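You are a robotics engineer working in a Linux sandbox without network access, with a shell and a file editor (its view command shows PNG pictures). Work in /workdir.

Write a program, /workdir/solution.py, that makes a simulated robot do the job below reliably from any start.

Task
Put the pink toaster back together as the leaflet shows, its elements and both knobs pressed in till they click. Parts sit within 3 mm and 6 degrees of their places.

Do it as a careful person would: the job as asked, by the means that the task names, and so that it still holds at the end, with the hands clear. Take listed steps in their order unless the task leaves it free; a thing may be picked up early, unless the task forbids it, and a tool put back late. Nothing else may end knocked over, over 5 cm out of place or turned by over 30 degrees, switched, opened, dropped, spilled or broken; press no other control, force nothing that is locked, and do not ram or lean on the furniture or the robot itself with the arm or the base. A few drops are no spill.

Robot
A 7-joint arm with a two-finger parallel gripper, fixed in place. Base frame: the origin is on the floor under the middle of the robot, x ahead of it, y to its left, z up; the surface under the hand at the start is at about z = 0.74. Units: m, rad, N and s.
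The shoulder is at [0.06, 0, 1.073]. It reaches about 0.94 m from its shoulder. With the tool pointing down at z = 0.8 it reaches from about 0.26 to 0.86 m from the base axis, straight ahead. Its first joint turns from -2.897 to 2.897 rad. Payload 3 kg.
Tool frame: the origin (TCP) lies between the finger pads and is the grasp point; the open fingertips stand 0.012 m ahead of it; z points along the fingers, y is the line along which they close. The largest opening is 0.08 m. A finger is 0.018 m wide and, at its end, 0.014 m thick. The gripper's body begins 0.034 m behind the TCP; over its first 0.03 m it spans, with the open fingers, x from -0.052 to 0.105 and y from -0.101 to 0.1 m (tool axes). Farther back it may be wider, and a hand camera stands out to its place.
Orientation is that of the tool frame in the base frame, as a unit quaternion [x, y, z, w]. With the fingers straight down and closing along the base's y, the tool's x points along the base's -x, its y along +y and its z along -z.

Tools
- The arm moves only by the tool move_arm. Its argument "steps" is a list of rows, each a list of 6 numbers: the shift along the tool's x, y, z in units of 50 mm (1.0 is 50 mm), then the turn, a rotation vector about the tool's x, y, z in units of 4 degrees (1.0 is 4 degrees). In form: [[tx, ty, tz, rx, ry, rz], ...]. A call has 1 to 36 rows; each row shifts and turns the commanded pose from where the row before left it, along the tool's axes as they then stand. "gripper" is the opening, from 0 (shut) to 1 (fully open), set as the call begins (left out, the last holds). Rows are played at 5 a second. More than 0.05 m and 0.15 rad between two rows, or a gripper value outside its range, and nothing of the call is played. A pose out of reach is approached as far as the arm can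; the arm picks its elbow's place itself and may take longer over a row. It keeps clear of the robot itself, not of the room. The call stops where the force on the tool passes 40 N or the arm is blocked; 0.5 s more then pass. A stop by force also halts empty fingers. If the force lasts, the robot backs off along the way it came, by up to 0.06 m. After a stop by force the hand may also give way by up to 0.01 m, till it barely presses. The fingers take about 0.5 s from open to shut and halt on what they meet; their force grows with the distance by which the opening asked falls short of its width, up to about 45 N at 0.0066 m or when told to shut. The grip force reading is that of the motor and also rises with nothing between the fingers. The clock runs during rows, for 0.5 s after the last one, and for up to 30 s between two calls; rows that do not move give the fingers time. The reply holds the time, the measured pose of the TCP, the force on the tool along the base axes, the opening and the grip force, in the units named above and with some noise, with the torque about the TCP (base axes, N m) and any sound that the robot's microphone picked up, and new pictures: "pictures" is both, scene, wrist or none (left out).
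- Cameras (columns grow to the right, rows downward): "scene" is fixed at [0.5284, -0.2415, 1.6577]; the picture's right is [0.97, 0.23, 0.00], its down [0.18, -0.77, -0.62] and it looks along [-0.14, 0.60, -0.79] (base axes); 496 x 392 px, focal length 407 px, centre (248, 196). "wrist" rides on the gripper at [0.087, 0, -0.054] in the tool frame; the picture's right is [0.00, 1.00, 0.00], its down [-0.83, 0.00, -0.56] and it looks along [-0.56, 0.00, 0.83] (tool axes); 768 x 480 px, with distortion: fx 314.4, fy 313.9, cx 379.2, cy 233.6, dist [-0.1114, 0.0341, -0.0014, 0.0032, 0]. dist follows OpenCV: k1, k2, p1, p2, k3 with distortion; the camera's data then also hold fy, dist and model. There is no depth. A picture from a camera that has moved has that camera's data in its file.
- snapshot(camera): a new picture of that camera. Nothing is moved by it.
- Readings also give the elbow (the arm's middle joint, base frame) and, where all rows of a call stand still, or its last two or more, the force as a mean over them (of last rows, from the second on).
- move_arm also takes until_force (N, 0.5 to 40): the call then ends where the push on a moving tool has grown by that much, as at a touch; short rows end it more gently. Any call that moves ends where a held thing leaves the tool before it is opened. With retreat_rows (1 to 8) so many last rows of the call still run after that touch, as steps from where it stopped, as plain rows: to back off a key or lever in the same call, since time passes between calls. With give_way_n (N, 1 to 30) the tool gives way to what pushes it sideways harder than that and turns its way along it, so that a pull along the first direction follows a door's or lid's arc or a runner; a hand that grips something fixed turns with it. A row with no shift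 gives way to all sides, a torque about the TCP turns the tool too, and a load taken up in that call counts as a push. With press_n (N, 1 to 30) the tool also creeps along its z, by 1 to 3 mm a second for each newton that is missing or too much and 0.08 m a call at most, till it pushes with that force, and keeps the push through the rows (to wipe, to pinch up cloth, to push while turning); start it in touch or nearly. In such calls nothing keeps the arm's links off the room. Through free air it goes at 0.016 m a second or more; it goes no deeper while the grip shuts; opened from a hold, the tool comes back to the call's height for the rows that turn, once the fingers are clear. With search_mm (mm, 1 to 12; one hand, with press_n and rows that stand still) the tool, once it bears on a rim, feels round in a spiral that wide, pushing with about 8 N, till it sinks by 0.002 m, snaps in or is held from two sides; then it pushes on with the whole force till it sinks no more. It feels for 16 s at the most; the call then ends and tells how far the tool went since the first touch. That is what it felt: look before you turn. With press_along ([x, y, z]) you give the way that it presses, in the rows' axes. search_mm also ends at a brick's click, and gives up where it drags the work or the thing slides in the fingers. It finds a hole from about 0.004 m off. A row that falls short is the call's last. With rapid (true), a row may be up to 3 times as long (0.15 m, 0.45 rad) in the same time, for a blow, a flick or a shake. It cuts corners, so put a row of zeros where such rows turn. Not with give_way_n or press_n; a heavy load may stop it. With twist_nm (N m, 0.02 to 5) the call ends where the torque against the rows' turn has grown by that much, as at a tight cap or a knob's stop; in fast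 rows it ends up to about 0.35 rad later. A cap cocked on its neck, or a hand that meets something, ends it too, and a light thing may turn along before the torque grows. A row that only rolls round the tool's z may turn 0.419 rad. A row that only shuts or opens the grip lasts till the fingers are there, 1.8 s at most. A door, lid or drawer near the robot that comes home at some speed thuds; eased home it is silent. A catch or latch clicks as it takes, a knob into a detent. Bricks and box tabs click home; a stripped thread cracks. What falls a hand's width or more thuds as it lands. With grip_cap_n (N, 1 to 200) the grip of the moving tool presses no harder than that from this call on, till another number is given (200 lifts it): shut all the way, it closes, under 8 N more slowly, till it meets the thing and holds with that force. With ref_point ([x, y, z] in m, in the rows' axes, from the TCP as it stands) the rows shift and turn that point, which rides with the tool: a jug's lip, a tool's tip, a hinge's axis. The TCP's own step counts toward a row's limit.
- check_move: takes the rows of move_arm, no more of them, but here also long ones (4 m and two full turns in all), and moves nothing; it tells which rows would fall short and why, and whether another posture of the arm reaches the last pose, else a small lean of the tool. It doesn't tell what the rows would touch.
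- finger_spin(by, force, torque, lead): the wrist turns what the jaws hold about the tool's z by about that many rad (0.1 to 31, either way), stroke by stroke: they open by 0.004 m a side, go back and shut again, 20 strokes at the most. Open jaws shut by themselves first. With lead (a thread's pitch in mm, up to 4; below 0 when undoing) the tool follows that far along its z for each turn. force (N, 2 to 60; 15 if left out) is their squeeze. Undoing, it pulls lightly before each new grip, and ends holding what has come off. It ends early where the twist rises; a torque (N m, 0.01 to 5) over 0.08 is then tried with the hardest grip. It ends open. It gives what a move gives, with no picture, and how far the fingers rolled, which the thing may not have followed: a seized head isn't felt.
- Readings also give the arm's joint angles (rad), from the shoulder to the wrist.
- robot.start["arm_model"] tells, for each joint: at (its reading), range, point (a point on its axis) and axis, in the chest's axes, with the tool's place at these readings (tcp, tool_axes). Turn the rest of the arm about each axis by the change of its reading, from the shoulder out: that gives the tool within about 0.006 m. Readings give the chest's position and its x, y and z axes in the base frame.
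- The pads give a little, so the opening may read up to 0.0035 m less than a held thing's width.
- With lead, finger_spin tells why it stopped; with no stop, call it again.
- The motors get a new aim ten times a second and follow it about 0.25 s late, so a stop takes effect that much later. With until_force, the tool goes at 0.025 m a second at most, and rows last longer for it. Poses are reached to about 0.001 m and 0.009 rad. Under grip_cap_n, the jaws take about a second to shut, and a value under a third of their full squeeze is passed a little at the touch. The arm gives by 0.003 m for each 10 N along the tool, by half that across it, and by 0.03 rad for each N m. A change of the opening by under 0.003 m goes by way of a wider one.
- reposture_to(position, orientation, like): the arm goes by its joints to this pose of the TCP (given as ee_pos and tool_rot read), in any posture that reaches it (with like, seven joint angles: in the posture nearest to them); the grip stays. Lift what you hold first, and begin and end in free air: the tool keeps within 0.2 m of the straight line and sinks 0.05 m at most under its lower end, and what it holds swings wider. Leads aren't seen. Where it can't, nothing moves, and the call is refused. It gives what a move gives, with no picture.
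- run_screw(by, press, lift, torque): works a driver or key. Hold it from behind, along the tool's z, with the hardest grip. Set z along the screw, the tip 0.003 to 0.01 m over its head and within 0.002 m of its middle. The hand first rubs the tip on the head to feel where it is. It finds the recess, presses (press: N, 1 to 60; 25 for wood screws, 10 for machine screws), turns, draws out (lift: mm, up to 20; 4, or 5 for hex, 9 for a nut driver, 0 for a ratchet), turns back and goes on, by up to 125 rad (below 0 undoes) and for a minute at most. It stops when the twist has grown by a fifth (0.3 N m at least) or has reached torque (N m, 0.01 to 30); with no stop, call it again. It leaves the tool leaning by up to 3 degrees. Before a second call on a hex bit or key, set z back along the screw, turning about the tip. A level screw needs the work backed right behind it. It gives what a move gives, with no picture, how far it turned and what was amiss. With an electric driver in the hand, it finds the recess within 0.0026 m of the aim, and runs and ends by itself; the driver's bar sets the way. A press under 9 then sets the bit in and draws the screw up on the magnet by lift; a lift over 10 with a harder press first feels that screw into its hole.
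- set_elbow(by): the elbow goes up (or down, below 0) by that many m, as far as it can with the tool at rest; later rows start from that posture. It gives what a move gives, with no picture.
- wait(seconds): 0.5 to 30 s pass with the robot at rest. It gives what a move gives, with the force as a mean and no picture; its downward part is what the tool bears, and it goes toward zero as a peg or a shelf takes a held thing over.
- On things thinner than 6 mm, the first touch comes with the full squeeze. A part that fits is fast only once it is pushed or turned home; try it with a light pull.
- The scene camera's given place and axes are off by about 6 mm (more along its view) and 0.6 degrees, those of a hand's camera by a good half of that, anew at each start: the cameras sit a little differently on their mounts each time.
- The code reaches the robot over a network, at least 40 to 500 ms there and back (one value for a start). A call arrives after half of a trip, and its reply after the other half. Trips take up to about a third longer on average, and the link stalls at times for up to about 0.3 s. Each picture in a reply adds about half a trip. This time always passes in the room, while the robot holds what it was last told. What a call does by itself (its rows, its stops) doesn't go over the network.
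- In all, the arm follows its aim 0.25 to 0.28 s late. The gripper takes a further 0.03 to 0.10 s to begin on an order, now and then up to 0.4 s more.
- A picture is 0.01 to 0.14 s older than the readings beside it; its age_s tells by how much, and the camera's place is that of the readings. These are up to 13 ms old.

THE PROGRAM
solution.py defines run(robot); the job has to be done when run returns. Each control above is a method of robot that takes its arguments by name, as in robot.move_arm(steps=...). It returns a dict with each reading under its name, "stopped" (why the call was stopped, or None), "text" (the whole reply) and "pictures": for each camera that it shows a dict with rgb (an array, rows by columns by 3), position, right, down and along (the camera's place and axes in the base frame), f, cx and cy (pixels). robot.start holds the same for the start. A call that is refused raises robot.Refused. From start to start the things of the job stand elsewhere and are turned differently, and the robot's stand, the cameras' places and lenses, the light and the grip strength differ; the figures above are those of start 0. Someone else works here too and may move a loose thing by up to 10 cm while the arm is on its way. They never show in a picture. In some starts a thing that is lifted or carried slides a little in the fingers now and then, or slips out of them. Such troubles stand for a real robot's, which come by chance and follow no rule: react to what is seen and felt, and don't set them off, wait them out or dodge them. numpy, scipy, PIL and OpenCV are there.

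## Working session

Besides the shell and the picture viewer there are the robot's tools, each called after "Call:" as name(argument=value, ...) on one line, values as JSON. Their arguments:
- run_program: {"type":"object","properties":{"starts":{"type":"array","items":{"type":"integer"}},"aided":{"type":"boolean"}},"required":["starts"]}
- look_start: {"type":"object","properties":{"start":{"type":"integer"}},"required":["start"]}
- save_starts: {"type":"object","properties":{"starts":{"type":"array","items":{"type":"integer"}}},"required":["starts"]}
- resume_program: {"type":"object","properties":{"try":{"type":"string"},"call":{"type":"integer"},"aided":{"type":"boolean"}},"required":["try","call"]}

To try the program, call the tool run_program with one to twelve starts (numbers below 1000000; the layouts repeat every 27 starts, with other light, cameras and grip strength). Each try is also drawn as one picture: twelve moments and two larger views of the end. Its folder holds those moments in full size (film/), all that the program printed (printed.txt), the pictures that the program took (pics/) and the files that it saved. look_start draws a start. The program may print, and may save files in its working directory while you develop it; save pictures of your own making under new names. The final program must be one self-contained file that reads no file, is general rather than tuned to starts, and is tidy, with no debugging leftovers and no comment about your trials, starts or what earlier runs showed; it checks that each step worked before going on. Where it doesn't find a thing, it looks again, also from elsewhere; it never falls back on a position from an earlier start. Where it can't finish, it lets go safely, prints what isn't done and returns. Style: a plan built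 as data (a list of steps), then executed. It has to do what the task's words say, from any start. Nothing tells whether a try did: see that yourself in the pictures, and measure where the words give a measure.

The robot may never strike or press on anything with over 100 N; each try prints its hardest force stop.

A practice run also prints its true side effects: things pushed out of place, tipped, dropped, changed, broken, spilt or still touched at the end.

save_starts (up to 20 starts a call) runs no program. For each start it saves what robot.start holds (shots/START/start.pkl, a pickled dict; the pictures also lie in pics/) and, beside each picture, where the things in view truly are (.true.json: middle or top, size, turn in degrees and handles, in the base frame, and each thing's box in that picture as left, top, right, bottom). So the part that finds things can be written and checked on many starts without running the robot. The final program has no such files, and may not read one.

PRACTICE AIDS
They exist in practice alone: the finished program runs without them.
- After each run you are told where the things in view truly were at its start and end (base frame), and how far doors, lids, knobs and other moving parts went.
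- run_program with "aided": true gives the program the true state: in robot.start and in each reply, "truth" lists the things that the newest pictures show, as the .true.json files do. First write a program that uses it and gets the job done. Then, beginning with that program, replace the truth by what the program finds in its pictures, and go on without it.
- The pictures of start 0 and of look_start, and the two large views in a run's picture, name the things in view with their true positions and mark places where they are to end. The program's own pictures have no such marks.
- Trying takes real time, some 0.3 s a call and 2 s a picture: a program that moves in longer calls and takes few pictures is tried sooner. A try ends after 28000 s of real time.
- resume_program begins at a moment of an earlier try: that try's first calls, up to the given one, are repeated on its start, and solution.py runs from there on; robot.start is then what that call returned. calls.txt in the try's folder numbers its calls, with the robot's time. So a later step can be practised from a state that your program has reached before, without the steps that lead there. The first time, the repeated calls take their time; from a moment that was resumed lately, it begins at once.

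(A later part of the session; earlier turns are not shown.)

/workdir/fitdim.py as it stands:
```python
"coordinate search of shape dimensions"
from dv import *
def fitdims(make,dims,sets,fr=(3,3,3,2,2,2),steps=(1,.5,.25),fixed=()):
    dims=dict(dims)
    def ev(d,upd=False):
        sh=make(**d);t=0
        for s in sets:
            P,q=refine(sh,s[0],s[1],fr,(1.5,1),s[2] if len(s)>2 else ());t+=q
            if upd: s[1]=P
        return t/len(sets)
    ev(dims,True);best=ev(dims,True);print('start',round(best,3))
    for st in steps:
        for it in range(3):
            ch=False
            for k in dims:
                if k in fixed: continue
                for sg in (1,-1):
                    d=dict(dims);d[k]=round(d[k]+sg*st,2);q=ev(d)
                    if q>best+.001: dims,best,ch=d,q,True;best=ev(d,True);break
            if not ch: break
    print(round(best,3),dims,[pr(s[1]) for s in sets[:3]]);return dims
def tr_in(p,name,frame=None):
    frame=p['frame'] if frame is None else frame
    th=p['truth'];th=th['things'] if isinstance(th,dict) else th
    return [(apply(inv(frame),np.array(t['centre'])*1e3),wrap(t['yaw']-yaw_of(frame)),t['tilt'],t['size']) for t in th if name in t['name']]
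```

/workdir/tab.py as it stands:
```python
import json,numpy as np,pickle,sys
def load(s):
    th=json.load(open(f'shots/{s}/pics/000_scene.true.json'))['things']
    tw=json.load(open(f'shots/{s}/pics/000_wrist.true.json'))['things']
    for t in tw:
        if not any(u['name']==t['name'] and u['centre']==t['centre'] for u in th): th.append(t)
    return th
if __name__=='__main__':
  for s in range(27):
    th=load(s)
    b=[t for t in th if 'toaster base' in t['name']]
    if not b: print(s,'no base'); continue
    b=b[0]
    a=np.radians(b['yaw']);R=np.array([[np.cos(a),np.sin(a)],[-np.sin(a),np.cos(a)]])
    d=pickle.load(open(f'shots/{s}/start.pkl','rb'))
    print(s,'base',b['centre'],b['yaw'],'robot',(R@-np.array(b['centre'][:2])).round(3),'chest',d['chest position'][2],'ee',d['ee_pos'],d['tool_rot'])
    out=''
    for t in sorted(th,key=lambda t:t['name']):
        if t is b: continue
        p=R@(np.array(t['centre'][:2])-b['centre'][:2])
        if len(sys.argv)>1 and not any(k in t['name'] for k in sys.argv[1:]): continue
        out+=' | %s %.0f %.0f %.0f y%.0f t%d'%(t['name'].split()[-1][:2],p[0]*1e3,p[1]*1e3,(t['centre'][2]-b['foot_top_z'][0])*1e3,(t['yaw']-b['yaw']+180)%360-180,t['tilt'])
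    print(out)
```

```bash
cd /workdir && cat p/a_geo.py p/b_shapes.py
```

```text
"""Puts the pink toaster together in the order of its leaflet.

Lengths are in mm and angles in degrees. Once the toaster's base is found, all
poses are 4 x 4 matrices in its frame: x toward the lever, y toward the back,
z up from the board that it stands on.
"""
import copy
import itertools
from dataclasses import dataclass
from functools import lru_cache

import cv2
import numpy as np
from numpy.linalg import inv, norm
from scipy import fft
from scipy.spatial.transform import Rotation


# ---------------------------------------------------------------- geometry

def shift(x=0.0, y=0.0, z=0.0):
    pose = np.eye(4)
    pose[:3, 3] = x, y, z
    return pose


def turn(axis, degrees):
    pose = np.eye(4)
    pose[:3, :3] = Rotation.from_euler(axis, degrees, degrees=True).as_matrix()
    return pose


def twist(six):
    """The pose for a shift and a rotation vector in radians."""
    pose = shift(*six[:3])
    pose[:3, :3] = Rotation.from_rotvec(six[3:]).as_matrix()
    return pose


def untwist(pose):
    return np.r_[pose[:3, 3], Rotation.from_matrix(pose[:3, :3]).as_rotvec()]


def apply(pose, points):
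    return np.asarray(points, float) @ pose[:3, :3].T + pose[:3, 3]


def unit(vectors):
    return vectors / (norm(vectors, axis=-1, keepdims=True) + 1e-9)


def angle(a, b):
    return np.degrees(np.arccos(np.clip(unit(np.asarray(a, float)) @ unit(np.asarray(b, float)), -1, 1)))


def wrap(degrees):
    return (degrees + 180) % 360 - 180


def yaw_of(pose):
    return np.degrees(np.arctan2(pose[1, 0], pose[0, 0]))


def around(point, reach):
    return point[0] - reach, point[0] + reach, point[1] - reach, point[1] + reach


def spins(count):
    return [turn('z', 360 * i / count) for i in range(count)]


def hand_at(point, heading, lean=0.0):
    """A tool pose. The camera faces the heading; a lean tips the fingers that way."""
    return shift(*point) @ turn('z', heading) @ turn('y', 180 - lean)


# ------------------------------------------------------------------ shapes
# A solid is a row (x0, x1, y0, y1, z0, z1, radius of its upright edges).
# An edge sample is a row (point, direction, radius, polarity). With a radius it lies on the
# outline of a rod; polarity 1 says that the left side is the brighter, seen from above.

def box(x0, x1, y0, y1, z0, z1, radius=0.0):
    return x0, x1, y0, y1, z0, z1, radius


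def post(x, y, radius, z0, z1):
    return box(x - radius, x + radius, y - radius, y + radius, z0, z1, radius)


def line(a, b, polarity=0, radius=0.0, spacing=4.0):
    a, b = np.array(a, float), np.array(b, float)
    count = max(1, round(norm(b - a) / spacing))
    return [(*(a + (b - a) * (i + .5) / count), *unit(b - a), radius, polarity) for i in range(count)]


def rod(a, b, radius, spacing=4.0):
    return line(a, b, 0, radius, spacing) + line(b, a, 0, radius, spacing)


def loop(x0, x1, y0, y1, z, polarity=0, radius=0.0, spacing=4.0):
    """A level rectangle with rounded corners; polarity 1 is bright inside."""
    samples = []
    centres = [(x1 - radius, y0 + radius), (x1 - radius, y1 - radius),
               (x0 + radius, y1 - radius), (x0 + radius, y0 + radius)]
    pieces = round(radius * np.pi / 2 / spacing)
    for k, (x, y) in enumerate(centres):
        for i in range(pieces):
            a = np.pi / 2 * (k - 1 + (i + .5) / pieces)
            samples.append((x + radius * np.cos(a), y + radius * np.sin(a), z, -np.sin(a), np.cos(a), 0, 0, polarity))
        out = radius * np.array([np.cos(np.pi / 2 * k), np.sin(np.pi / 2 * k)])
        a, b = centres[k] + out, centres[(k + 1) % 4] + out
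        if norm(b - a) > 1:
            samples += line((*a, z), (*b, z), polarity, spacing=min(spacing, norm(b - a) / 2))
    return samples


def ring(x, y, z, radius, polarity=0):
    return loop(x - radius, x + radius, y - radius, y + radius, z, polarity, radius, min(2.5, radius / 2))


def box_edges(x0, x1, y0, y1, z0, z1, radius=0.0):
    corners = list(itertools.product((x0, x1), (y0, y1), (z0, z1)))
    pairs = [(a, b) for a, b in itertools.combinations(corners, 2) if np.count_nonzero(np.subtract(a, b)) == 1]
    return [sample for a, b in pairs if norm(np.subtract(a, b)) > 5 for sample in line(a, b)]


def corners_of(solid):
    """The corners of a solid, with its rounded edges as chamfers."""
    x0, x1, y0, y1, z0, z1, radius = solid
    cut = .6 * radius
    return np.array([*itertools.product((x0, x1), (y0 + cut, y1 - cut), (z0, z1)),
                     *itertools.product((x0 + cut, x1 - cut), (y0, y1), (z0, z1))])


class Shape:
    """Solids for clearance and hiding, sharp edges for fitting, rough ones for searching.

    The edges of a plain shape only show where they are its outline.
    """

    def __init__(self, name, solids, edges=(), rough=(), plain=False):
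        self.name, self.plain = name, plain
        self.solids = np.array(solids, float)
        self.edges = np.array(edges, float).reshape(-1, 8)
        self.all_edges = np.array([*edges, *rough], float).reshape(-1, 8)
        self.low, self.high = self.solids[:, 0:6:2].min(0), self.solids[:, 1:6:2].max(0)
        self.middle, self.size = (self.low + self.high) / 2, self.high - self.low

    def distance(self, points):
        """From each point to the nearest solid; below zero inside."""
        bounds, radius = self.solids[:, :6].T[..., None], self.solids[:, 6:]
        x, y, z = (np.maximum(bounds[2 * i] - points[:, i], points[:, i] - bounds[2 * i + 1]) for i in range(3))
        x, y = x + radius, y + radius
        side = np.hypot(np.maximum(x, 0), np.maximum(y, 0)) + np.minimum(np.maximum(x, y), 0) - radius
        return (np.hypot(np.maximum(side, 0), np.maximum(z, 0)) + np.minimum(np.maximum(side, z), 0)).min(0)

    @lru_cache(maxsize=None)
    def hull(self):
        return Shape(self.name, [box(*np.c_[self.low, self.high].ravel(), self.solids[0, 6])])

    @lru_cache(maxsize=None)
    def skin(self, spacing):
        """Points all over the surface."""
        points = []
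        for solid in self.solids:
            low, high, radius = solid[0:6:2], solid[1:6:2], solid[6]
            axes = [np.linspace(a, b, int(np.ceil((b - a) / spacing)) + 1) for a, b in zip(low, high)]
            grid = np.array(list(itertools.product(*axes)))
            core = grid[:, :2].clip(low[:2] + radius, high[:2] - radius)
            grid[:, :2] = core + unit(grid[:, :2] - core) * norm(grid[:, :2] - core, axis=1)[:, None].clip(0, radius)
            points.append(grid[self.distance(grid) > -.5])
        return np.vstack(points)

    def backs(self, points, eye):
        """Which of the points the eye sees against the shape itself."""
        beyond = points[:, None] + unit(points - eye)[:, None] * np.arange(0, 30, 2)[:, None]
        return (self.distance(beyond.reshape(-1, 3)).reshape(len(points), -1) < 0).any(1)

    def hides(self, points, eye):
        """Which of the points a solid hides from the eye."""
        inset = .3 + .3 * self.solids[:, 6:] * (1, 1, 0)
        ray, enter, leave = eye - points + 1e-6, 0, 1
        for i in range(3):
            a, b = ((self.solids[:, 2 * i + k] + sign * inset[:, i])[:, None] for k, sign in ((0, 1), (1, -1)))
            a, b = (a - points[:, i]) / ray[:, i], (b - points[:, i]) / ray[:, i]
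            enter, leave = np.maximum(enter, np.minimum(a, b)), np.minimum(leave, np.maximum(a, b))
        return (enter < leave).any(0)


BOARD_HEIGHT = 752.0
TABLE_Z, BASE_Z, PLATE_Z = -12.0, 30.0, 38.0
ROD_X, ROD_Y, ROD_TOP = 101.5, 21.0, 116.0
SHAFT = (-110.6, -21.8)

BASE = Shape(
    'base',
    [box(-138, 138, -67.5, 67.5, 0, BASE_Z, 24), box(-76.5, 123.5, -53, 53, BASE_Z, PLATE_Z, 18),
     box(-32, 79, -81, -65, 0, 7), post(*SHAFT, 3, BASE_Z, 41),
     *(post(ROD_X, y, 3, PLATE_Z, ROD_TOP) for y in (-ROD_Y, ROD_Y))],
    [*(s for y in (-33, -9, 9, 33) for s in loop(-47, 78.3, y - 1.95, y + 1.95, PLATE_Z, -1)),
     *(s for y in (-42, 0, 42) for s in loop(-13.5, 37, y - 1.85, y + 1.85, PLATE_Z, -1)),
     *(s for y in (-ROD_Y, ROD_Y) for s in rod((ROD_X, y, 42), (ROD_X, y, 112), 3))],
    loop(-137.5, 137.5, -67, 67, 28, -1, 24) + loop(-76, 123, -52.5, 52.5, 37, 1, 18))

SPRING = Shape('spring', [post(0, 0, 7.5, 0, 30)],
               ring(0, 0, 1, 7.4) + ring(0, 0, 29, 7.4) + rod((0, 0, 1), (0, 0, 29), 7.2, 2.5))

KNOB = Shape('knob', [post(0, 0, 13, 0, 17), post(0, 0, 10.5, 17, 20)],
             ring(0, 0, 0, 13) + ring(0, 0, 0, 3.5) + ring(0, 0, 17, 13) + ring(0, 0, 20, 10.3)
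             + rod((0, 0, 0), (0, 0, 17), 13, 2.5))

DIAL = Shape('dial', [post(0, 0, 16.6, 0, 15), post(0, 0, 14.2, 15, 18)],
             ring(0, 0, 0, 16.6) + ring(0, 0, 15, 16.6) + ring(0, 0, 18, 14.2) + rod((0, 0, 0), (0, 0, 15), 16.6, 2.5),
             plain=True)

CARRIAGE = Shape(
    'carriage',
    [box(-10, 10, -31, 31, 0, 20), box(10, 62, -4.5, 4.5, 8, 14), post(55, 0, 3, 14, 26),
     box(-138, -10, -27, -15, 1.5, 4.7), box(-138, -10, 15, 27, 1.5, 4.7)],
    [*box_edges(-10, 10, -31, 31, 0, 20), *box_edges(10, 62, -4.5, 4.5, 8, 14),
     *ring(0, -ROD_Y, 20, 3.75, -1), *ring(0, ROD_Y, 20, 3.75, -1),
     *(s for y in (-ROD_Y, ROD_Y) for x in np.arange(-136, -12, 12.)
       for s in loop(x - 2, x + 2, y - 6, y + 6, 4.75, spacing=8))])

GUARD_FRAME = [box(-61.7, 61.7, -13.25, -10.75, 67.5, 76), box(-61.7, 61.7, 10.75, 13.25, 67.5, 76),
               box(-61.7, -59.2, -10.75, 10.75, 67.5, 76), box(59.2, 61.7, -10.75, 10.75, 67.5, 76),
               box(-61, 61, -13.2, -10.8, 0, 10.5), box(-61, 61, 10.8, 13.2, 0, 10.5)]
GUARD_WIRES = list(itertools.product(np.linspace(-60.3, 60.3, 9), (-12, 12)))
GUARD = Shape(
    'guard', GUARD_FRAME + [post(x, y, .8, 10.5, 67.5) for x, y in GUARD_WIRES],
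    [*(s for solid in GUARD_FRAME for s in box_edges(*solid)),
     *(s for x, y in GUARD_WIRES for s in rod((x, y, 14), (x, y, 65), .8, 10))])

ELEMENT = Shape(
    'element', [box(-70, 70, -1.5, 1.5, 15.5, 99), box(-24, 24, -1.5, 1.5, 0, 15.5)],
    [*loop(-70, 70, -1.5, 1.5, 99, 1), *(s for x in (-70, 70) for y in (-1.5, 1.5) for s in line((x, y, 16), (x, y, 99))),
     *(s for y in (-1.5, 1.5) for s in line((-70, y, 15.5), (70, y, 15.5), spacing=8))])

SHELL = Shape(
    'shell', [box(-105, 105, -57.5, 57.5, 0, 118, 25), box(-98, 98, -50, 50, 118, 130, 20)],
    [*loop(-76.05, 60.25, -34, -8, 130), *loop(-76.05, 60.25, 8, 34, 130), *loop(-89.7, 89.7, -42, 42, 130, 0, 15),
     *(s for x in (-76.05, 60.25) for y in (-33, 9) for s in line((x, y, 130), (x, y + 24, 130), spacing=2)),
     *(s for x in (-89.7, 89.7) for s in line((x, -27, 130), (x, 27, 130), spacing=1.5))],
    loop(-105, 105, -57.5, 57.5, 0, 0, 25))

TRAY = Shape(
    'tray', [box(-51, 51, 0, 109.5, 0, 5.5), box(-51, -48, 0, 105, 0, 12), box(48, 51, 0, 105, 0, 12),
             box(-48, 48, 106.5, 109.5, 0, 12), box(-54, 54, -2.75, 0, 0, 20), box(-18, 18, -19.5, -2.75, 3, 18)],
    [*(s for x in (-51, -48, 48, 51) for s in line((x, 0, 12), (x, 105, 12))),
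     *(s for y in (106.5, 109.5) for s in line((-48, y, 12), (48, y, 12))),
     *loop(-48, 48, 0, 106.5, 5.5), *box_edges(-54, 54, -2.75, 0, 0, 20), *loop(-18, 18, -19.5, -2.75, 18, 1, 3)])

BOARD = Shape('board', [box(-432, 450, -208, 80, TABLE_Z, 0)])
TABLE = Shape('table', [box(-580, 607, -219, 290, -60, TABLE_Z)])
HOLDERS = Shape('holders', [box(320, 436, -86, 62, 0, 5), box(176, 292, -46, 22, 0, 12), box(248, 262, -186, -118, 0, 9),
                            box(343, 364, -186, -118, 0, 8), box(-45, 125, 66, 82, 0, 18)])
PEGS = Shape('pegs', [post(-227, -162, 4, 0, 16), post(-227, -102, 4, 0, 16)])
ROOM = Shape('room', [
    box(612, 1200, -310, 290, -750, 175), box(-1200, 1200, 295, 400, -750, 1200),
    box(-1200, -215, -1300, -480, -750, 820),
    *(box(108, 531, 93 + 20 * i, 290, TABLE_Z, 23 + 33 * i) for i in range(8))])
LANE = Shape('lane', [box(-42, 89, -345, -68, 0, 40)])
BEHIND = Shape('behind', [box(-160, 260, 60, 300, TABLE_Z, 40)])
FOREARM = Shape('forearm', [box(-58, 58, -58, 58, -58, 58, 58)])

PALM = Shape('palm', [
    box(-18, 18, -102, 102, -50, -34), box(-24, 24, -102, 102, -70, -50), box(-32, 32, -102, 102, -126, -70),
    box(-52, -24, -20, 20, -85, -45), box(70, 97, -14, 14, -75, -48), box(80, 107, -14, 14, -90, -62),
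    box(32, 90, -14, 14, -126, -75), post(0, 0, 46, -150, -100), post(0, 0, 60, -280, -150)])


@lru_cache(maxsize=None)
def fingers(opening):
    half = opening / 2
    one = [box(-9, 9, half, half + 14.5, -9, 12.4), box(-9.5, 9.5, half + 3, half + 21, -19, -9),
           box(-11, 11, half + 3, half + 27, -40, -19)]
    return Shape('fingers', one + [box(x0, x1, -y1, -y0, z0, z1) for x0, x1, y0, y1, z0, z1, _ in one])


def hand_skin(opening, spacing=5):
    return np.vstack([fingers(round(opening)).skin(spacing), PALM.skin(2 * spacing)])


def gaps(points, things, most=30.0):
    """How near each point comes to each thing, which is a shape with its pose."""
    table = np.full((len(things), len(points)), float(most))
    for row, (shape, pose) in zip(table, things):
        local = (points - pose[:3, 3]) @ pose[:3, :3]
        near = np.logical_and.reduce([abs(local[:, i] - shape.middle[i]) < shape.size[i] / 2 + most for i in range(3)])
        if near.any():
            row[near] = np.minimum(shape.distance(local[near]), most)
    return table


def hidden(points, eye, things):
    """Which of the points the things hide from the eye."""
    covered = np.zeros(len(points), bool)
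    for shape, pose in things:
        covered |= shape.hides(apply(inv(pose), points), apply(inv(pose), eye))
    return covered
```

```bash
cd /workdir && grep -e '!!' -e '== STEP' -e PLAN -e DROP -e NEWHOLD -e SURVEY -e reposture runs/019_start354/log.txt | cut -c1-200 | head -80; echo; grep -e '!!' -e '== STEP' -e PLAN -e DROP -e NEWHOLD -e SURVEY -e reposture runs/019_start363/log.txt | cut -c1-250 | head -80
```

```text
SURVEY shell [-311 6 66] | element [191 -12 50] | element [234 -12 49] | element [278 -12 50] | guard [413 -12 38] | guard [343 -12 38] | carriage [316 -152 21] | tray [-333 -132 9] | knob [-179 -204 
== STEP back spring cpu 96 wall 418
PLAN spring seat 1 None
PLAN spring seat 1 g0 [-113 -170 28] h180 l0 -> [102 21 92] h135 l0
PLAN spring seat 1 g0 [-114 -170 28] h180 l0 -> [102 21 92] h135 l0
== STEP front spring cpu 102 wall 529
PLAN spring seat 1 None
PLAN spring park 5 None
PLAN spring park 60 None
PLAN spring seat 1 ['tray'] None
PLAN spring park 5 ['tray'] None
PLAN spring park 54 ['tray'] None
PLAN spring seat 1 ['shell'] g2 [-159 101 16] h90 l25 -> [100 -23 92] h45 l25
PLAN shell park 8 g7 [-282 5 128] h180 l20 -> [155 -149 127] h240 l20
PLAN spring seat 1 g2 [-158 101 16] h90 l25 -> [102 -18 92] h270 l25
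== STEP carriage cpu 117 wall 725
PLAN carriage seat 1 g2 [354 -134 28] h90 l0 -> [102 18 92] h90 l0
== STEP back guard cpu 120 wall 811
PLAN guard seat 1 g2 [355 -12 73] h90 l-0 -> [16 33 103] h180 l0
PLAN guard seat 1 g2 [356 -12 73] h90 l-0 -> [16 33 103] h180 l0
== STEP front guard cpu 124 wall 883
PLAN guard seat 1 g0 [401 -12 73] h90 l0 -> [16 -33 103] h180 l0
== STEP middle element cpu 127 wall 954
PLAN element seat 1 g1 [188 2 93] h270 l0 -> [26 0 123] h180 l0
PLAN element seat 1 None
PLAN element park 12 None
PLAN element seat 1 ['dial'] None
PLAN element park 32 ['dial'] None
PLAN element seat 1 ['shell'] g1 [185 -45 92] h90 l3 -> [26 0 123] h180 l0
SURVEY element [189 -29 49] | element [234 -12 49] | element [278 -12 50] | guard [16 -21 68] | guard [16 21 68] | carriage [64 0 80] | tray [-333 -132 9] | knob [-179 -204 10] | dial [13 -176 9] | sp
SURVEY element [189 -29 49] | element [234 -12 49] | element [278 -12 50] | guard [16 -21 68] | guard [16 21 68] | carriage [64 0 80] | tray [-333 -132 9] | knob [-179 -204 10] | dial [13 -176 9] | sp
!! middle element: the shell is not where it was
PLAN element seat 1 g1 [185 -45 92] h90 l3 -> [26 0 123] h180 l0
SURVEY element [234 -12 49] | element [278 -12 50] | guard [16 -21 68] | guard [16 21 68] | carriage [64 0 80] | tray [-333 -132 9] | knob [-179 -204 10] | dial [13 -176 9] | spring [102 21 53] | spri
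!! middle element: the element is not where it was
PLAN element seat 1 None
PLAN element seat 1 g0 [232 -12 93] h90 l-0 -> [12 0 123] h180 l0
PLAN element seat 1 None
PLAN element park 28 None
PLAN element seat 1 ['dial'] None
PLAN element park 60 ['dial'] None
PLAN element seat 1 ['dial'] None
PLAN element park 60 ['dial'] None
!! middle element: there is no way to take the element
PLAN element seat 1 None
PLAN element seat 1 None
PLAN element seat 1 None
PLAN element seat 1 g0 [181 -17 93] h90 l1 -> [12 0 123] h180 l0
!! middle element: the fingers met something beside the element
PLAN element seat 1 g0 [181 -17 93] h90 l1 -> [12 0 123] h180 l0
PLAN element seat 1 g0 [180 -17 93] h90 l1 -> [12 0 123] h180 l0
!! middle element: the fingers met something beside the element
PLAN element seat 1 g0 [180 -17 93] h90 l1 -> [12 0 123] h180 l0
PLAN element seat 1 None
PLAN element park 36 None
PLAN element seat 1 ['dial'] None
PLAN element park 60 ['dial'] None
PLAN element seat 1 ['dial'] None
PLAN element park 60 ['dial'] None
!! middle element: there is no way to take the element

SURVEY shell [-312 5 66] | element [234 -12 50] | element [276 -12 50] | element [191 -12 50] | guard [344 -12 38] | guard [500 -128 2] | carriage [315 -152 21] | tray [-334 -132 9] | knob [-34 -172 10] | dial [-143 -173 9] | spring [-159 -15 15] | s
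== STEP back spring cpu 118 wall 513
PLAN spring seat 1 None
PLAN spring seat 1 None
PLAN spring seat 1 None
PLAN spring park 5 None
PLAN spring park 52 None
PLAN spring seat 1 ['spring'] g1 [-157 -15 28] h180 l15 -> [103 22 92] h210 l15
PLAN spring park 5 None
PLAN spring park 53 None
PLAN spring park 5 ['knob', 'dial', 'spring'] g1 [-168 -49 28] h165 l15 -> [-59 -154 28] h225 l15
PLAN knob park 3 g3 [-35 -172 19] h165 l-25 -> [160 -175 19] h90 l-25
PLAN spring seat 1 None
PLAN spring seat 1 None
PLAN spring seat 1 g1 [-157 -15 28] h195 l15 -> [103 22 92] h210 l15
!! back spring: the spring has been moved
PLAN spring seat 1 None
PLAN spring seat 1 g1 [-168 -49 28] h165 l15 -> [103 22 92] h210 l15
PLAN spring seat 1 g1 [-169 -49 28] h165 l15 -> [103 22 92] h210 l15
!! back spring: the spring slipped out of the fingers
DROP back spring spring [101 23 150] y-150 t0 true+[-54.1 -13.7 -96.7] y-137 t0 from [-170. -49. 0.]
SURVEY shell [-312 5 66] | element [234 -12 50] | element [276 -12 50] | element [191 -12 50] | guard [344 -12 38] | guard [500 -128 2] | carriage [315 -152 21] | tray [-334 -132 9] | knob [160 -175 10] | dial [-143 -173 9] | spring [-173 13 15]
SURVEY shell [-312 5 66] | element [234 -12 50] | element [276 -12 50] | element [191 -12 50] | guard [344 -12 38] | guard [500 -128 2] | carriage [315 -152 21] | tray [-334 -132 9] | knob [160 -175 10] | dial [-143 -173 9] | spring [-173 13 15]
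PLAN spring seat 1 None
PLAN spring park 5 None
PLAN spring park 60 None
PLAN spring seat 1 ['dial'] None
PLAN spring park 5 ['dial'] None
PLAN spring park 60 ['dial'] None
PLAN spring seat 1 ['tray'] None
PLAN spring park 5 ['tray'] None
PLAN spring park 60 ['tray'] None
PLAN spring seat 1 ['shell'] g0 [-172 12 28] h165 l0 -> [102 21 92] h135 l0
PLAN shell park 60 g5 [-312 6 127] h180 l-1 -> [0 -155 127] h180 l0
PLAN spring seat 1 g0 [-173 13 28] h165 l0 -> [102 21 92] h135 l0
== STEP front spring cpu 208 wall 1215
SURVEY shell [0 -154 65] | element [234 -12 50] | element [276 -12 50] | element [191 -12 50] | guard [344 -12 38] | guard [500 -128 2] | carriage [315 -152 21] | tray [-334 -132 9] | knob [160 -175 10] | dial [-143 -173 9] | spring [102 21 53]
SURVEY shell [0 -154 65] | element [234 -12 50] | element [276 -12 50] | element [191 -12 50] | guard [344 -12 38] | guard [500 -128 2] | carriage [315 -152 21] | tray [-334 -132 9] | knob [160 -175 10] | dial [-143 -173 9] | spring [102 21 53]
!! front spring: no spring is to be seen
SURVEY shell [0 -154 65] | element [234 -12 50] | element [276 -12 50] | element [191 -12 50] | guard [344 -12 38] | guard [500 -128 2] | carriage [315 -152 21] | tray [-334 -132 9] | knob [160 -175 10] | dial [-143 -173 9] | spring [102 21 53]
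SURVEY shell [0 -154 65] | element [234 -12 50] | element [276 -12 50] | element [191 -12 50] | guard [344 -12 38] | guard [500 -128 2] | carriage [315 -152 21] | tray [-334 -132 9] | knob [160 -175 10] | dial [-143 -173 9] | spring [102 21 53]
!! front spring: no spring is to be seen
SURVEY shell [0 -154 65] | element [234 -12 50] | element [276 -12 50] | element [191 -12 50] | guard [344 -12 38] | guard [500 -128 2] | carriage [315 -152 21] | tray [-334 -132 9] | knob [160 -175 10] | dial [-143 -173 9] | spring [102 21 53]
SURVEY shell [0 -154 65] | element [234 -12 50] | element [276 -12 50] | element [191 -12 50] | guard [344 -12 38] | guard [500 -128 2] | carriage [315 -152 21] | tray [-334 -132 9] | knob [160 -175 10] | dial [-143 -173 9] | spring [102 21 53]
!! front spring: no spring is to be seen
SURVEY shell [0 -154 65] | element [234 -12 50] | element [276 -12 50] | element [191 -12 50] | guard [344 -12 38] | guard [500 -128 2] | carriage [315 -152 21] | tray [-334 -132 9] | knob [160 -175 10] | dial [-143 -173 9] | spring [102 21 53]
```

```bash
cd /workdir && grep -n 'PLAN shell park' runs/019_start354/log.txt; sed -n '/PLAN shell park 8/,/== STEP carriage/p' runs/019_start354/log.txt | cut -c1-170 | head -24; echo ...; sed -n '/== STEP front guard/,/!! middle/p' runs/019_start354/log.txt | cut -c1-190 | head -70
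```

```text
100:PLAN shell park 8 g7 [-282 5 128] h180 l20 -> [155 -149 127] h240 l20
PLAN shell park 8 g7 [-282 5 128] h180 l20 -> [155 -149 127] h240 l20
112 t218 travel<take [-282.5 5.6 172.1] h180 l20 e[-0.4 0.5 -0.7] F[0 0 0] w26.1 q[0.5 1.1 0.4 0.8 -0.1 1. -0.9] b59
113 PIC 30 verify
SHOWS True 0.57 shell [-312 5 66] y0 t0 true+[0.4 0.8 -1.4] y0 t0 d [-0.4 0.3 -0.3]
114 t219 take<park [-282.5 5.6 172.2] h180 l20 F[0 0 0] w26.1
115 t221 settle<take [-281.6 4.8 152. ] h180 l20 e[0.5 -0.3 0.2] F[0 1 0] w26.1
116 t223 creep<take [-281.2 5.3 128.1] h180 l20 e[0.7 0.3 0.2] F[0 -1 1] w26.1
117 t224 grip<take [-281. 5.4 128.1] h180 l20 F[1 1 0] w15.9
118 t226 take<park [-281.3 4.2 148.7] h180 l20 e[0.2 -1. 0.7] F[0 0 -3] w15.9
119 t231 travel<set_down [154. -149.7 153.9] h240 l20 e[-1.5 -1.6 1.6] F[-2 -3 3] w16.0 q[-0.3 0.2 0.5 2.3 0.2 1. -2.5] b55
120 t232 creep<set_down [154.3 -149.6 153.3] h240 l20 e[-1.2 -1.5 20. ] F[-1 -3 3] w16.0 stopped in row 3: TOUCH
121 t233 creep<set_down [154.3 -149.2 153.1] h240 l20 e[-1.2 -1.1 19.8] F[-1 -3 0] w16.0 stopped in row 3: TOUCH
122 t234 creep<set_down [154.6 -148.2 153.2] h241 l20 e[0.3 1. 10.1] F[-1 -1 -2] w16.0 stopped in row 4: TOUCH
123 t236 creep<set_down [154. -148.6 153. ] h240 l20 e[-0.3 0.6 9.9] F[-2 -2 0] w16.0 stopped in row 5: TOUCH
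124 t237 let_go<set_down [154.4 -148.6 153.2] h240 l20 e[0.4 0. 0.2] F[-2 -1 -1] w16.0
125 t238 grip<let_go [155.1 -149. 152.1] h240 l20 F[0 0 0] w24.8
126 t240 let_go<set_down [155.2 -148.4 192.3] h240 l20 e[0.9 0.3 -0.4] F[0 0 0] w25.0
128 t245 travel<view [-159.4 78.4 83.1] h270 l-24 e[-0.3 2.4 -3. ] F[0 0 0] w79.4 q[0.4 1.1 0.3 1.1 -0.7 0.7 -2.1] b34
129 PIC 31 inspect
131 t251 travel<view [-122.3 84. 79.7] h150 l21 e[2. 0.2 -1.3] F[0 0 0] w79.4 q[0.3 1. 0.2 1.2 0. 0.6 -0.6] b34
132 PIC 32 inspect
FIT inspect 0.46 spring [-158 104 3] y-0 t0 true+[-0.2 0.4 -0.6] y-152 t0 d [0.4 0.2 0.2]
INSPECT True spring [-158 104 3] y-0 t0 true+[-0.2 0.4 -0.6] y-152 t0
PLAN spring seat 1 g2 [-158 101 16] h90 l25 -> [102 -18 92] h270 l25
...
== STEP front guard cpu 124 wall 883
225 t399 travel<view [397.6 -14.6 182. ] h180 l-24 e[0.9 -2.7 -1.6] F[0 0 0] w80.0 q[0. 0.4 -0.2 2. -0.5 0.8 -1.3] b43
226 PIC 48 inspect
228 t404 travel<view [441.2 -61.1 171.4] h120 l6 e[-0.9 0.6 -1.3] F[0 0 0] w80.0 q[-0.2 0.3 -0.1 2.2 0.2 0.7 -0.9] b37
229 PIC 49 inspect
FIT inspect 0.63 guard [413 -12 38] y90 t0 true+[0.4 0. -0.4] y90 t0 d [-0.1 0.4 -0.3]
INSPECT True guard [413 -12 38] y90 t0 true+[0.4 0. -0.4] y90 t0
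PLAN guard seat 1 g0 [401 -12 73] h90 l0 -> [16 -33 103] h180 l0
234 t409 travel<take [400.1 -13.1 117.2] h90 l-0 e[-1. -1.2 -0.5] F[0 0 0] w11.0 q[0. 0.5 -0.2 2. 0.2 0.7 -0.3] b41
235 PIC 50 verify
SHOWS True 0.63 guard [413 -12 38] y90 t0 true+[0.4 0. -0.4] y90 t0 d [0.2 -1. 0.9]
236 t410 take<insert [400.2 -13.1 117.2] h90 l-0 F[0 0 0] w11.0
237 t412 settle<take [400.9 -12.6 96.7] h90 l-0 e[-0.2 -0.7 -0. ] F[0 0 -1] w11.0
238 t413 settle<take [400.9 -11.3 96.9] h90 l-0 e[-0.3 0.4 0.2] F[0 0 0] w11.0
239 t414 settle<take [401.5 -12. 97. ] h90 l-0 e[0.3 0. 0.2] F[-1 0 0] w11.0
240 t416 creep<take [400.2 -11.6 72.7] h90 l-0 e[-1.1 0.4 -0.1] F[-1 0 1] w11.0
241 t418 grip<take [400.4 -11.7 72.8] h90 l-0 F[1 0 0] w2.4
242 t420 take<insert [400.6 -11.9 92.7] h90 l-0 e[-0.2 -0.1 -0.1] F[0 0 0] w2.4
243 t425 travel<insert [16.4 -31. 166.8] h180 l-0 e[1.1 2. -1.3] F[0 0 -1] w2.4 q[0.3 0.5 0.2 1.8 -0.1 0.8 -1.1] b49
244 PIC 51 check_hold HELD guard [17 -19 132] y180 t0 true+[-0.4 0. 0.3] y-180 t0
245 t427 settle<feed [15.5 -31.7 166.8] h180 l-0 e[0.2 1.3 -1.3] F[1 1 -1] w2.4
246 t428 settle<feed [15.2 -32.9 166.8] h180 l-0 e[0.2 0.6 -0.9] F[1 1 -1] w2.4
247 t431 creep<advance [14.3 -33.3 117.3] h180 l-0 e[-0.8 -0. 0.6] F[0 0 0] w2.4
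248 t432 settle<feed [15.4 -32.8 117.1] h180 l0 e[0.1 0.2 -0.2] F[1 -1 0] w2.4
249 t434 creep<advance [15.6 -33.3 106.3] h180 l0 e[0.2 -0.4 -0. ] F[1 1 0] w2.4
250 t436 creep<advance [15.3 -32.9 102.9] h180 l0 e[-0.1 0.1 1.8] F[0 -1 4] w2.4
251 t437 let_go<insert [15.4 -32.9 103. ] h180 l0 e[0.1 0. 0.1] F[0 0 0] w2.4
252 t439 grip<let_go [15.4 -32.9 103. ] h180 l0 F[0 0 0] w11.4
253 t441 let_go<insert [15.9 -32.7 142.5] h180 l0 e[0.5 0.2 -0.5] F[0 0 0] w11.4
254 PIC 52 is_seated
SHOWS True 0.57 guard [16 -21 68] y180 t0 true+[-0.1 -0. -0.6] y-180 t0 d [-0.1 -0.1 0.1]
== STEP middle element cpu 127 wall 954
PLAN element seat 1 g1 [188 2 93] h270 l0 -> [26 0 123] h180 l0
258 t444 travel<view [176.7 -13. 205.9] h180 l-24 e[-0.4 -1.2 1.7] F[0 0 0] w80.0 q[0.3 0.4 -0. 1.8 -0.4 1.1 -1. ] b59
259 PIC 53 inspect
261 t449 travel<view [224.7 -68.5 190.1] h120 l6 e[0.2 0.5 -0.2] F[0 0 0] w80.0 q[0.2 0.1 -0.1 2.3 0.1 0.6 -0.5] b36
262 PIC 54 inspect
FIT inspect 0.42 element [189 -29 49] y90 t6 true+[0.2 15.2 1.3] y91 t6 d [-0.3 -14.9 -0.8]
INSPECT True element [189 -29 49] y90 t6 true+[0.2 15.2 1.3] y91 t6
PLAN element seat 1 None
PLAN element park 12 None
PLAN element seat 1 ['dial'] None
PLAN element park 32 ['dial'] None
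PLAN element seat 1 ['shell'] g1 [185 -45 92] h90 l3 -> [26 0 123] h180 l0
266 t456 travel<view [136. -170.9 317.5] h120 l-24 e[-0.7 0.6 -1. ] F[0 -1 0] w80.0 q[0.3 0. 0. 2. -0.1 1.5 -0.2] b88
267 PIC 55 inspect
269 t461 travel<view [239.1 -176.2 291.3] h180 l6 e[-1.3 -1. -1.1] F[0 0 0] w80.0 q[0.3 -0.3 -0.3 2.5 0. 1. -1.5] b55
270 PIC 56 inspect
FIT inspect 0.21 shell [144 -173 90] y64 t7 true+[2.8 10.7 -9.4] y65 t15 d [3.2 9.7 -0.3]
INSPECT False shell [139 -175 91] y60 t0 true+[7.9 13.3 -10.2] y65 t15
272 t464 travel<view [174.4 -130.5 192.5] h180 l-24 e[-0.9 -0.4 -1.4] F[0 0 0] w80.0 q[0.4 0.1 -0. 2.3 -0.5 1. -0.9] b51
273 PIC 57 cover
275 t470 travel<view [184.5 -218.2 172.8] h90 l6 e[0.6 -0.6 0. ] F[0 0 0] w80.0 q[0.3 -0.2 -0.1 2.7 -0.1 0.5 0.3] b27
276 PIC 58 cover
278 t474 travel<view [205.1 -57.1 193.9] h60 l-24 e[0.5 -0.5 -0. ] F[0 0 0] w80.0 q[0.2 0.4 -0.2 1.8 0.3 1.3 0.4] b73
279 PIC 59 cover
281 t478 travel<view [87.9 -114.1 237.9] h60 l-24 e[1.2 -0.5 -0.2] F[0 0 0] w80.0 q[0.3 0.2 -0.1 2. 0.3 1.3 0.6] b72
282 PIC 60 cover
284 t481 travel<view [16.9 -184.7 238.4] h60 l-9 e[1.7 0.1 1.1] F[0 0 0] w80.0 q[0.5 0. 0. 2.2 0.2 1. 0.9] b55
285 PIC 61 cover
287 t485 travel<view [271.5 -157.4 226.9] h120 l6 e[1.8 -0.9 0.4] F[0 0 0] w80.0 q[0.3 -0.2 -0.3 2.5 0. 0.7 -0.5] b39
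288 PIC 62 cover
290 t491 travel<view [36.4 -103.7 225.6] h240 l6 e[-1.5 0.2 -0.9] F[0 0 0] w80.0 q[0.6 0.2 -0.1 2. 0.1 1. -2.3] b55
291 PIC 63 cover
SURVEY element [189 -29 49] | element [234 -12 49] | element [278 -12 50] | guard [16 -21 68] | guard [16 21 68] | carriage [64 0 80] | tray [-333 -132 9] | knob [-179 -204 10] | dial [13 -1
293 t496 travel<view [178.6 -99.4 189.3] h270 l-9 e[-1.1 -0.3 -0.3] F[1 0 0] w80.0 q[0.4 0.1 -0.2 2.4 -0. 0.5 -2.9] b30
294 PIC 64 cover
296 t503 travel<view [180.1 -131.6 193.5] h90 l-24 e[-0.1 0.1 -0.4] F[0 0 0] w80.0 q[0.6 0.3 -0.4 2. 0.2 1.3 0.1] b73
297 PIC 65 cover
299 t507 travel<view [6.5 70.1 171.6] h90 l6 e[0.5 -0.6 -1.2] F[0 1 0] w80.0 q[0.7 0.7 -0.3 1.4 0.2 0.9 0.3] b51
```

```bash
cd /workdir && cat dv.py vw.py | head -80; cat t12.py; ls runs/019_start354 | head -20; ls runs/019_start354/film
```

```text
"dev helpers; loads the program's parts"
import glob,pickle,json,time,sys,os
for f in sorted(glob.glob('/workdir/p/*.py')): exec(compile(open(f).read(),f,'exec'))
from vw import L,grid,zoom
import tab
np.set_printoptions(suppress=True,linewidth=200,precision=2)
def rgb(view): return (np.exp(view.image)-20).clip(0,255).astype(np.uint8)
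def overlay(view,items,k=2,box=None,flip=True,size=None,window=1.):
    "items: (shape,pose); green = matched samples, red = not"
    im=rgb(view)*(.6+.4*view.usable[...,None]);im=im.astype(np.uint8)
    if box is None:
        if size:
            c=view.project(apply(items[0][1],items[0][0].middle));box=[int(c[0]-size[0]/2),int(c[1]-size[1]/2),int(c[0]+size[0]/2),int(c[1]+size[1]/2)]
        else: box=[0,0,im.shape[1],im.shape[0]]
    M=np.array([[k,0,-box[0]*k+(k-1)/2],[0,k,-box[1]*k+(k-1)/2]],float)
    im=cv2.warpAffine(im,M,(int((box[2]-box[0])*k),int((box[3]-box[1])*k)),flags=cv2.INTER_CUBIC)
    for sh,P in items:
        own,pl,st=match(view,sh,P,window)
        if not len(own): continue
        d=misfit(inv(view.pose)@P,own,pl)[0];uv=view.project(apply(P,own))@M[:,:2].T+M[:,2]
        for (u,v),e,s in zip(uv,d,st): cv2.circle(im,(int(u*16),int(v*16)),16,(0,255,0) if abs(e)<.8 and s>.3 else (0,160,255) if s>.3 and abs(e)<2 else (255,0,255),-1,cv2.LINE_AA,4)
    return np.ascontiguousarray(im[::-1,::-1]) if flip else im
def pr(P):
    return '%s rv%s'%(P[:3,3].round(1),Rotation.from_matrix(P[:3,:3]).as_euler('ZYX',degrees=True).round(1))
def trueB(th):
    "B frame from truth (base frame, mm)"
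    tr=[t for t in th if 'crumb' in t['name']][0];y=tr['yaw']-90
    return shift(tr['centre'][0]*1e3,tr['centre'][1]*1e3,752)@turn('z',y)@shift(334,132.2,0)
def oldview(n,B=None,mount=np.eye(4)):
    p=L(n);C=camera_pose(p);v=View(p,C@mount if B is None else inv(B)@C@mount)
    W=p['W'].copy();W[:3,3]*=1e3;T=p['T'].copy()
    if abs(T[:3,3]).max()<2: T[:3,3]*=1e3
    v.hand=W@T if B is None else inv(B)@W@T
    return v.without([(fingers(round(p.get('width',.08)*1e3)),v.hand)],7)
W2=shift(627.4,233,752)@turn('z',-90)
def folder(run): return sorted(glob.glob(f'/workdir/runs/*_start{run}' if isinstance(run,int) else f'/workdir/runs/{run}*'))[-1]
def pic(run,k):
    p=L(folder(run)+'/v%03d'%k);p['rgb']=cv2.imdecode(p['png'],1);return p
def pics(run): return [pic(run,k+1) for k in range(len(glob.glob(folder(run)+'/v*.pkl')))]
def view(p,frame=None,mount=None):
    frame=p['frame'] if frame is None else frame;mount=p['mount'] if mount is None else mount
    v=View(p,inv(frame)@camera_pose(p)@mount);v.hand=inv(frame)@p['hand'];return v.without([(fingers(round(p['opening'])),v.hand)],7)
def rawray(p,C,uv):
    K=np.array([[p['f'],0,p['cx']],[0,p['fy'],p['cy']],[0,0,1.]])
    x=cv2.undistortPointsIter(np.array(uv,float).reshape(-1,1,2),K,np.array(p['dist'],float),None,None,(3,50,1e-9)).ravel()
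    return unit(C[:3,:3]@[*x,1])
def tri(obs):
    A=np.zeros((3,3));b=np.zeros(3)
    for c,d in obs: M=np.eye(3)-np.outer(d,d);A+=M;b+=M@c
    X=np.linalg.solve(A,b);return X,[round(float(norm(np.cross(X-c,d))),1) for c,d in obs]
import pickle,numpy as np,sys,cv2
from PIL import Image
def L(n): return pickle.load(open(n if n.endswith('.pkl') else n+'.pkl','rb'))
def grid(ims,cols,out='v/a.png',flip=True):
    ims=[i[::-1,::-1] if flip else i for i in ims]
    h=max(i.shape[0] for i in ims);w=max(i.shape[1] for i in ims)
    rows=-(-len(ims)//cols);M=np.zeros((rows*h,cols*w,3),np.uint8)
    for k,i in enumerate(ims):
        if i.ndim==2: i=np.dstack([i]*3)
        M[k//cols*h:k//cols*h+i.shape[0],k%cols*w:k%cols*w+i.shape[1]]=i
    Image.fromarray(M).save(out)
def zoom(im,box,k): return cv2.resize(np.ascontiguousarray(im[box[1]:box[3],box[0]:box[2]]),None,fx=k,fy=k,interpolation=cv2.INTER_CUBIC)
from fitdim import *
import types
def fake(p):
    arm=Arm.__new__(Arm);arm.frame=p['frame'];arm.shoulder=apply(inv(arm.frame),SHOULDER);arm.aim=inv(arm.frame)@p['hand'];arm.reaches=lambda *a:True
    arm.lens=inv(p['hand'])@camera_pose(p)
    b=Bench();K={k.shape.name:k for k in KINDS};b.parts=[Part(K[n],P,f) for n,P,f in p['parts']];g=Guide(arm,b);return arm,b,g,Planner(g)
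if __name__=='__main__':
  for s in (29,47):
    P=[p for p in pics(s) if p['step']=='middle element'];arm,b,g,pl=fake(P[0])
    print([pr(e.pose) for e in b.loose(ELEMENTS)])
    V=[view(p) for p in P[:2]];e=min(b.loose(ELEMENTS),key=lambda p:norm(p.middle));t=time.time();Q,q=b.fit(ELEMENTS,V,e.pose,e);print(pr(Q),q,time.time()-t,[pr(v.pose) for v in V]);e.pose=Q
    th=g.obstacles(e)
    for H in (Q@ELEMENTS.grasps[0].pose,PLAN[5].seat@turn('z',180)@ELEMENTS.grasps[0].pose):
        print([(t[0].name,round(r,1)) for t,r in zip(th,g.room(H,hand_skin(20),th,12)) if r<12],arm.strain(H))
calls.txt
film
film.png
log.txt
pics
printed.txt
prof.txt
solution.py
v001.pkl
v002.pkl
v003.pkl
v004.pkl
v005.pkl
v006.pkl
v007.pkl
v008.pkl
v009.pkl
v010.pkl
v011.pkl
v012.pkl
00_0s.png
01_24s.png
02_61s.png
03_85s.png
04_134s.png
05_174s.png
06_239s.png
07_297s.png
08_372s.png
09_461s.png
10_603s.png
11_723s.png
```

```bash
cd /workdir && ls -d runs/* | wc -l; for d in runs/0{09,1}*; do n=$(grep -c '== STEP' $d/log.txt 2>/dev/null); s=$(grep -e '!!.*slipped' -e NEWHOLD -e 'been moved' -e 'not where' $d/log.txt 2>/dev/null| cut -c1-70 | tr '\n' ';'); echo "$(basename $d) $n $s"; done | cut -c1-260; grep -h DROP runs/*/log.txt
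```

```text
52
009*  
010_start20 0 
011_start47 0 
012_start122 0 
012_start151 0 
012_start181 0 
012_start211 0 
012_start225 0 
012_start27 0 
012_start55 0 
012_start87 0 
013_start29 1 
013_start32 1 
013_start41 1 !! back spring: the spring slipped out of the fingers;
013_start47 1 
014_start29 6 
014_start47 6 
015_start29 10 
015_start32 1 
015_start41 2 !! front spring: the spring is not where it was;
015_start49 2 !! front spring: the spring is not where it was;
016_start270 5 
016_start272 8 !! front element: the element is not where it was;!! front element: the element is not where it was;!! front element: the element has been moved;!! front element: the element is not where it was;!! front element: the element slipped out of the f
016_start277 4 !! back guard: the guard slipped out of the fingers;
016_start278 11 !! crumb tray: the tray is not where it was;
016_start284 2 !! front spring: the spring is not where it was;
016_start291 9 !! front spring: the shell has been moved;
017_start299 12 
017_start301 12 !! front guard: the guard is not where it was;!! crumb tray: the tray is not where it was;
017_start306 9 
017_start308 12 
017_start321 12 !! crumb tray: the tray is not where it was;
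017_start324 12 !! front spring: the shell slipped out of the fingers;!! dial: the dial is not where it was;
018_start352 2 
018_start354 0 
018_start357 2 
018_start358 0 
018_start359 5 !! front spring: the spring is not where it was;
018_start360 0 
018_start363 5 NEWHOLD guard [14 20 130] y-1 t0 true+[0.1 -0.5 0.1] y179 t0;
018_start365 0 
018_start366 0 
018_start370 0 
018_start373 0 
018_start374 6 
019_start352 2 
019_start354 6 !! middle element: the shell is not where it was;!! middle element: the element is not where it was;
019_start357 12 
019_start359 12 NEWHOLD shell [21 0 212] y0 t1 true+[1.2 0.1 0. ] y-0 t0;!! crumb tray: the knob is not where it was;
019_start360 12 
019_start363 2 !! back spring: the spring has been moved;!! back spring: the spring slipped out of the fingers;
019_start365 12 NEWHOLD shell [22 -1 212] y0 t1 true+[0.5 -0.7 1.3] y0 t0;
019_start373 12 NEWHOLD shell [24 0 209] y-0 t1 true+[2.7 -0. -0.5] y0 t0;
DROP back spring spring [101 23 150] y-150 t0 true+[-54.1 -13.7 -96.7] y-137 t0 from [-170. -49. 0.]
```

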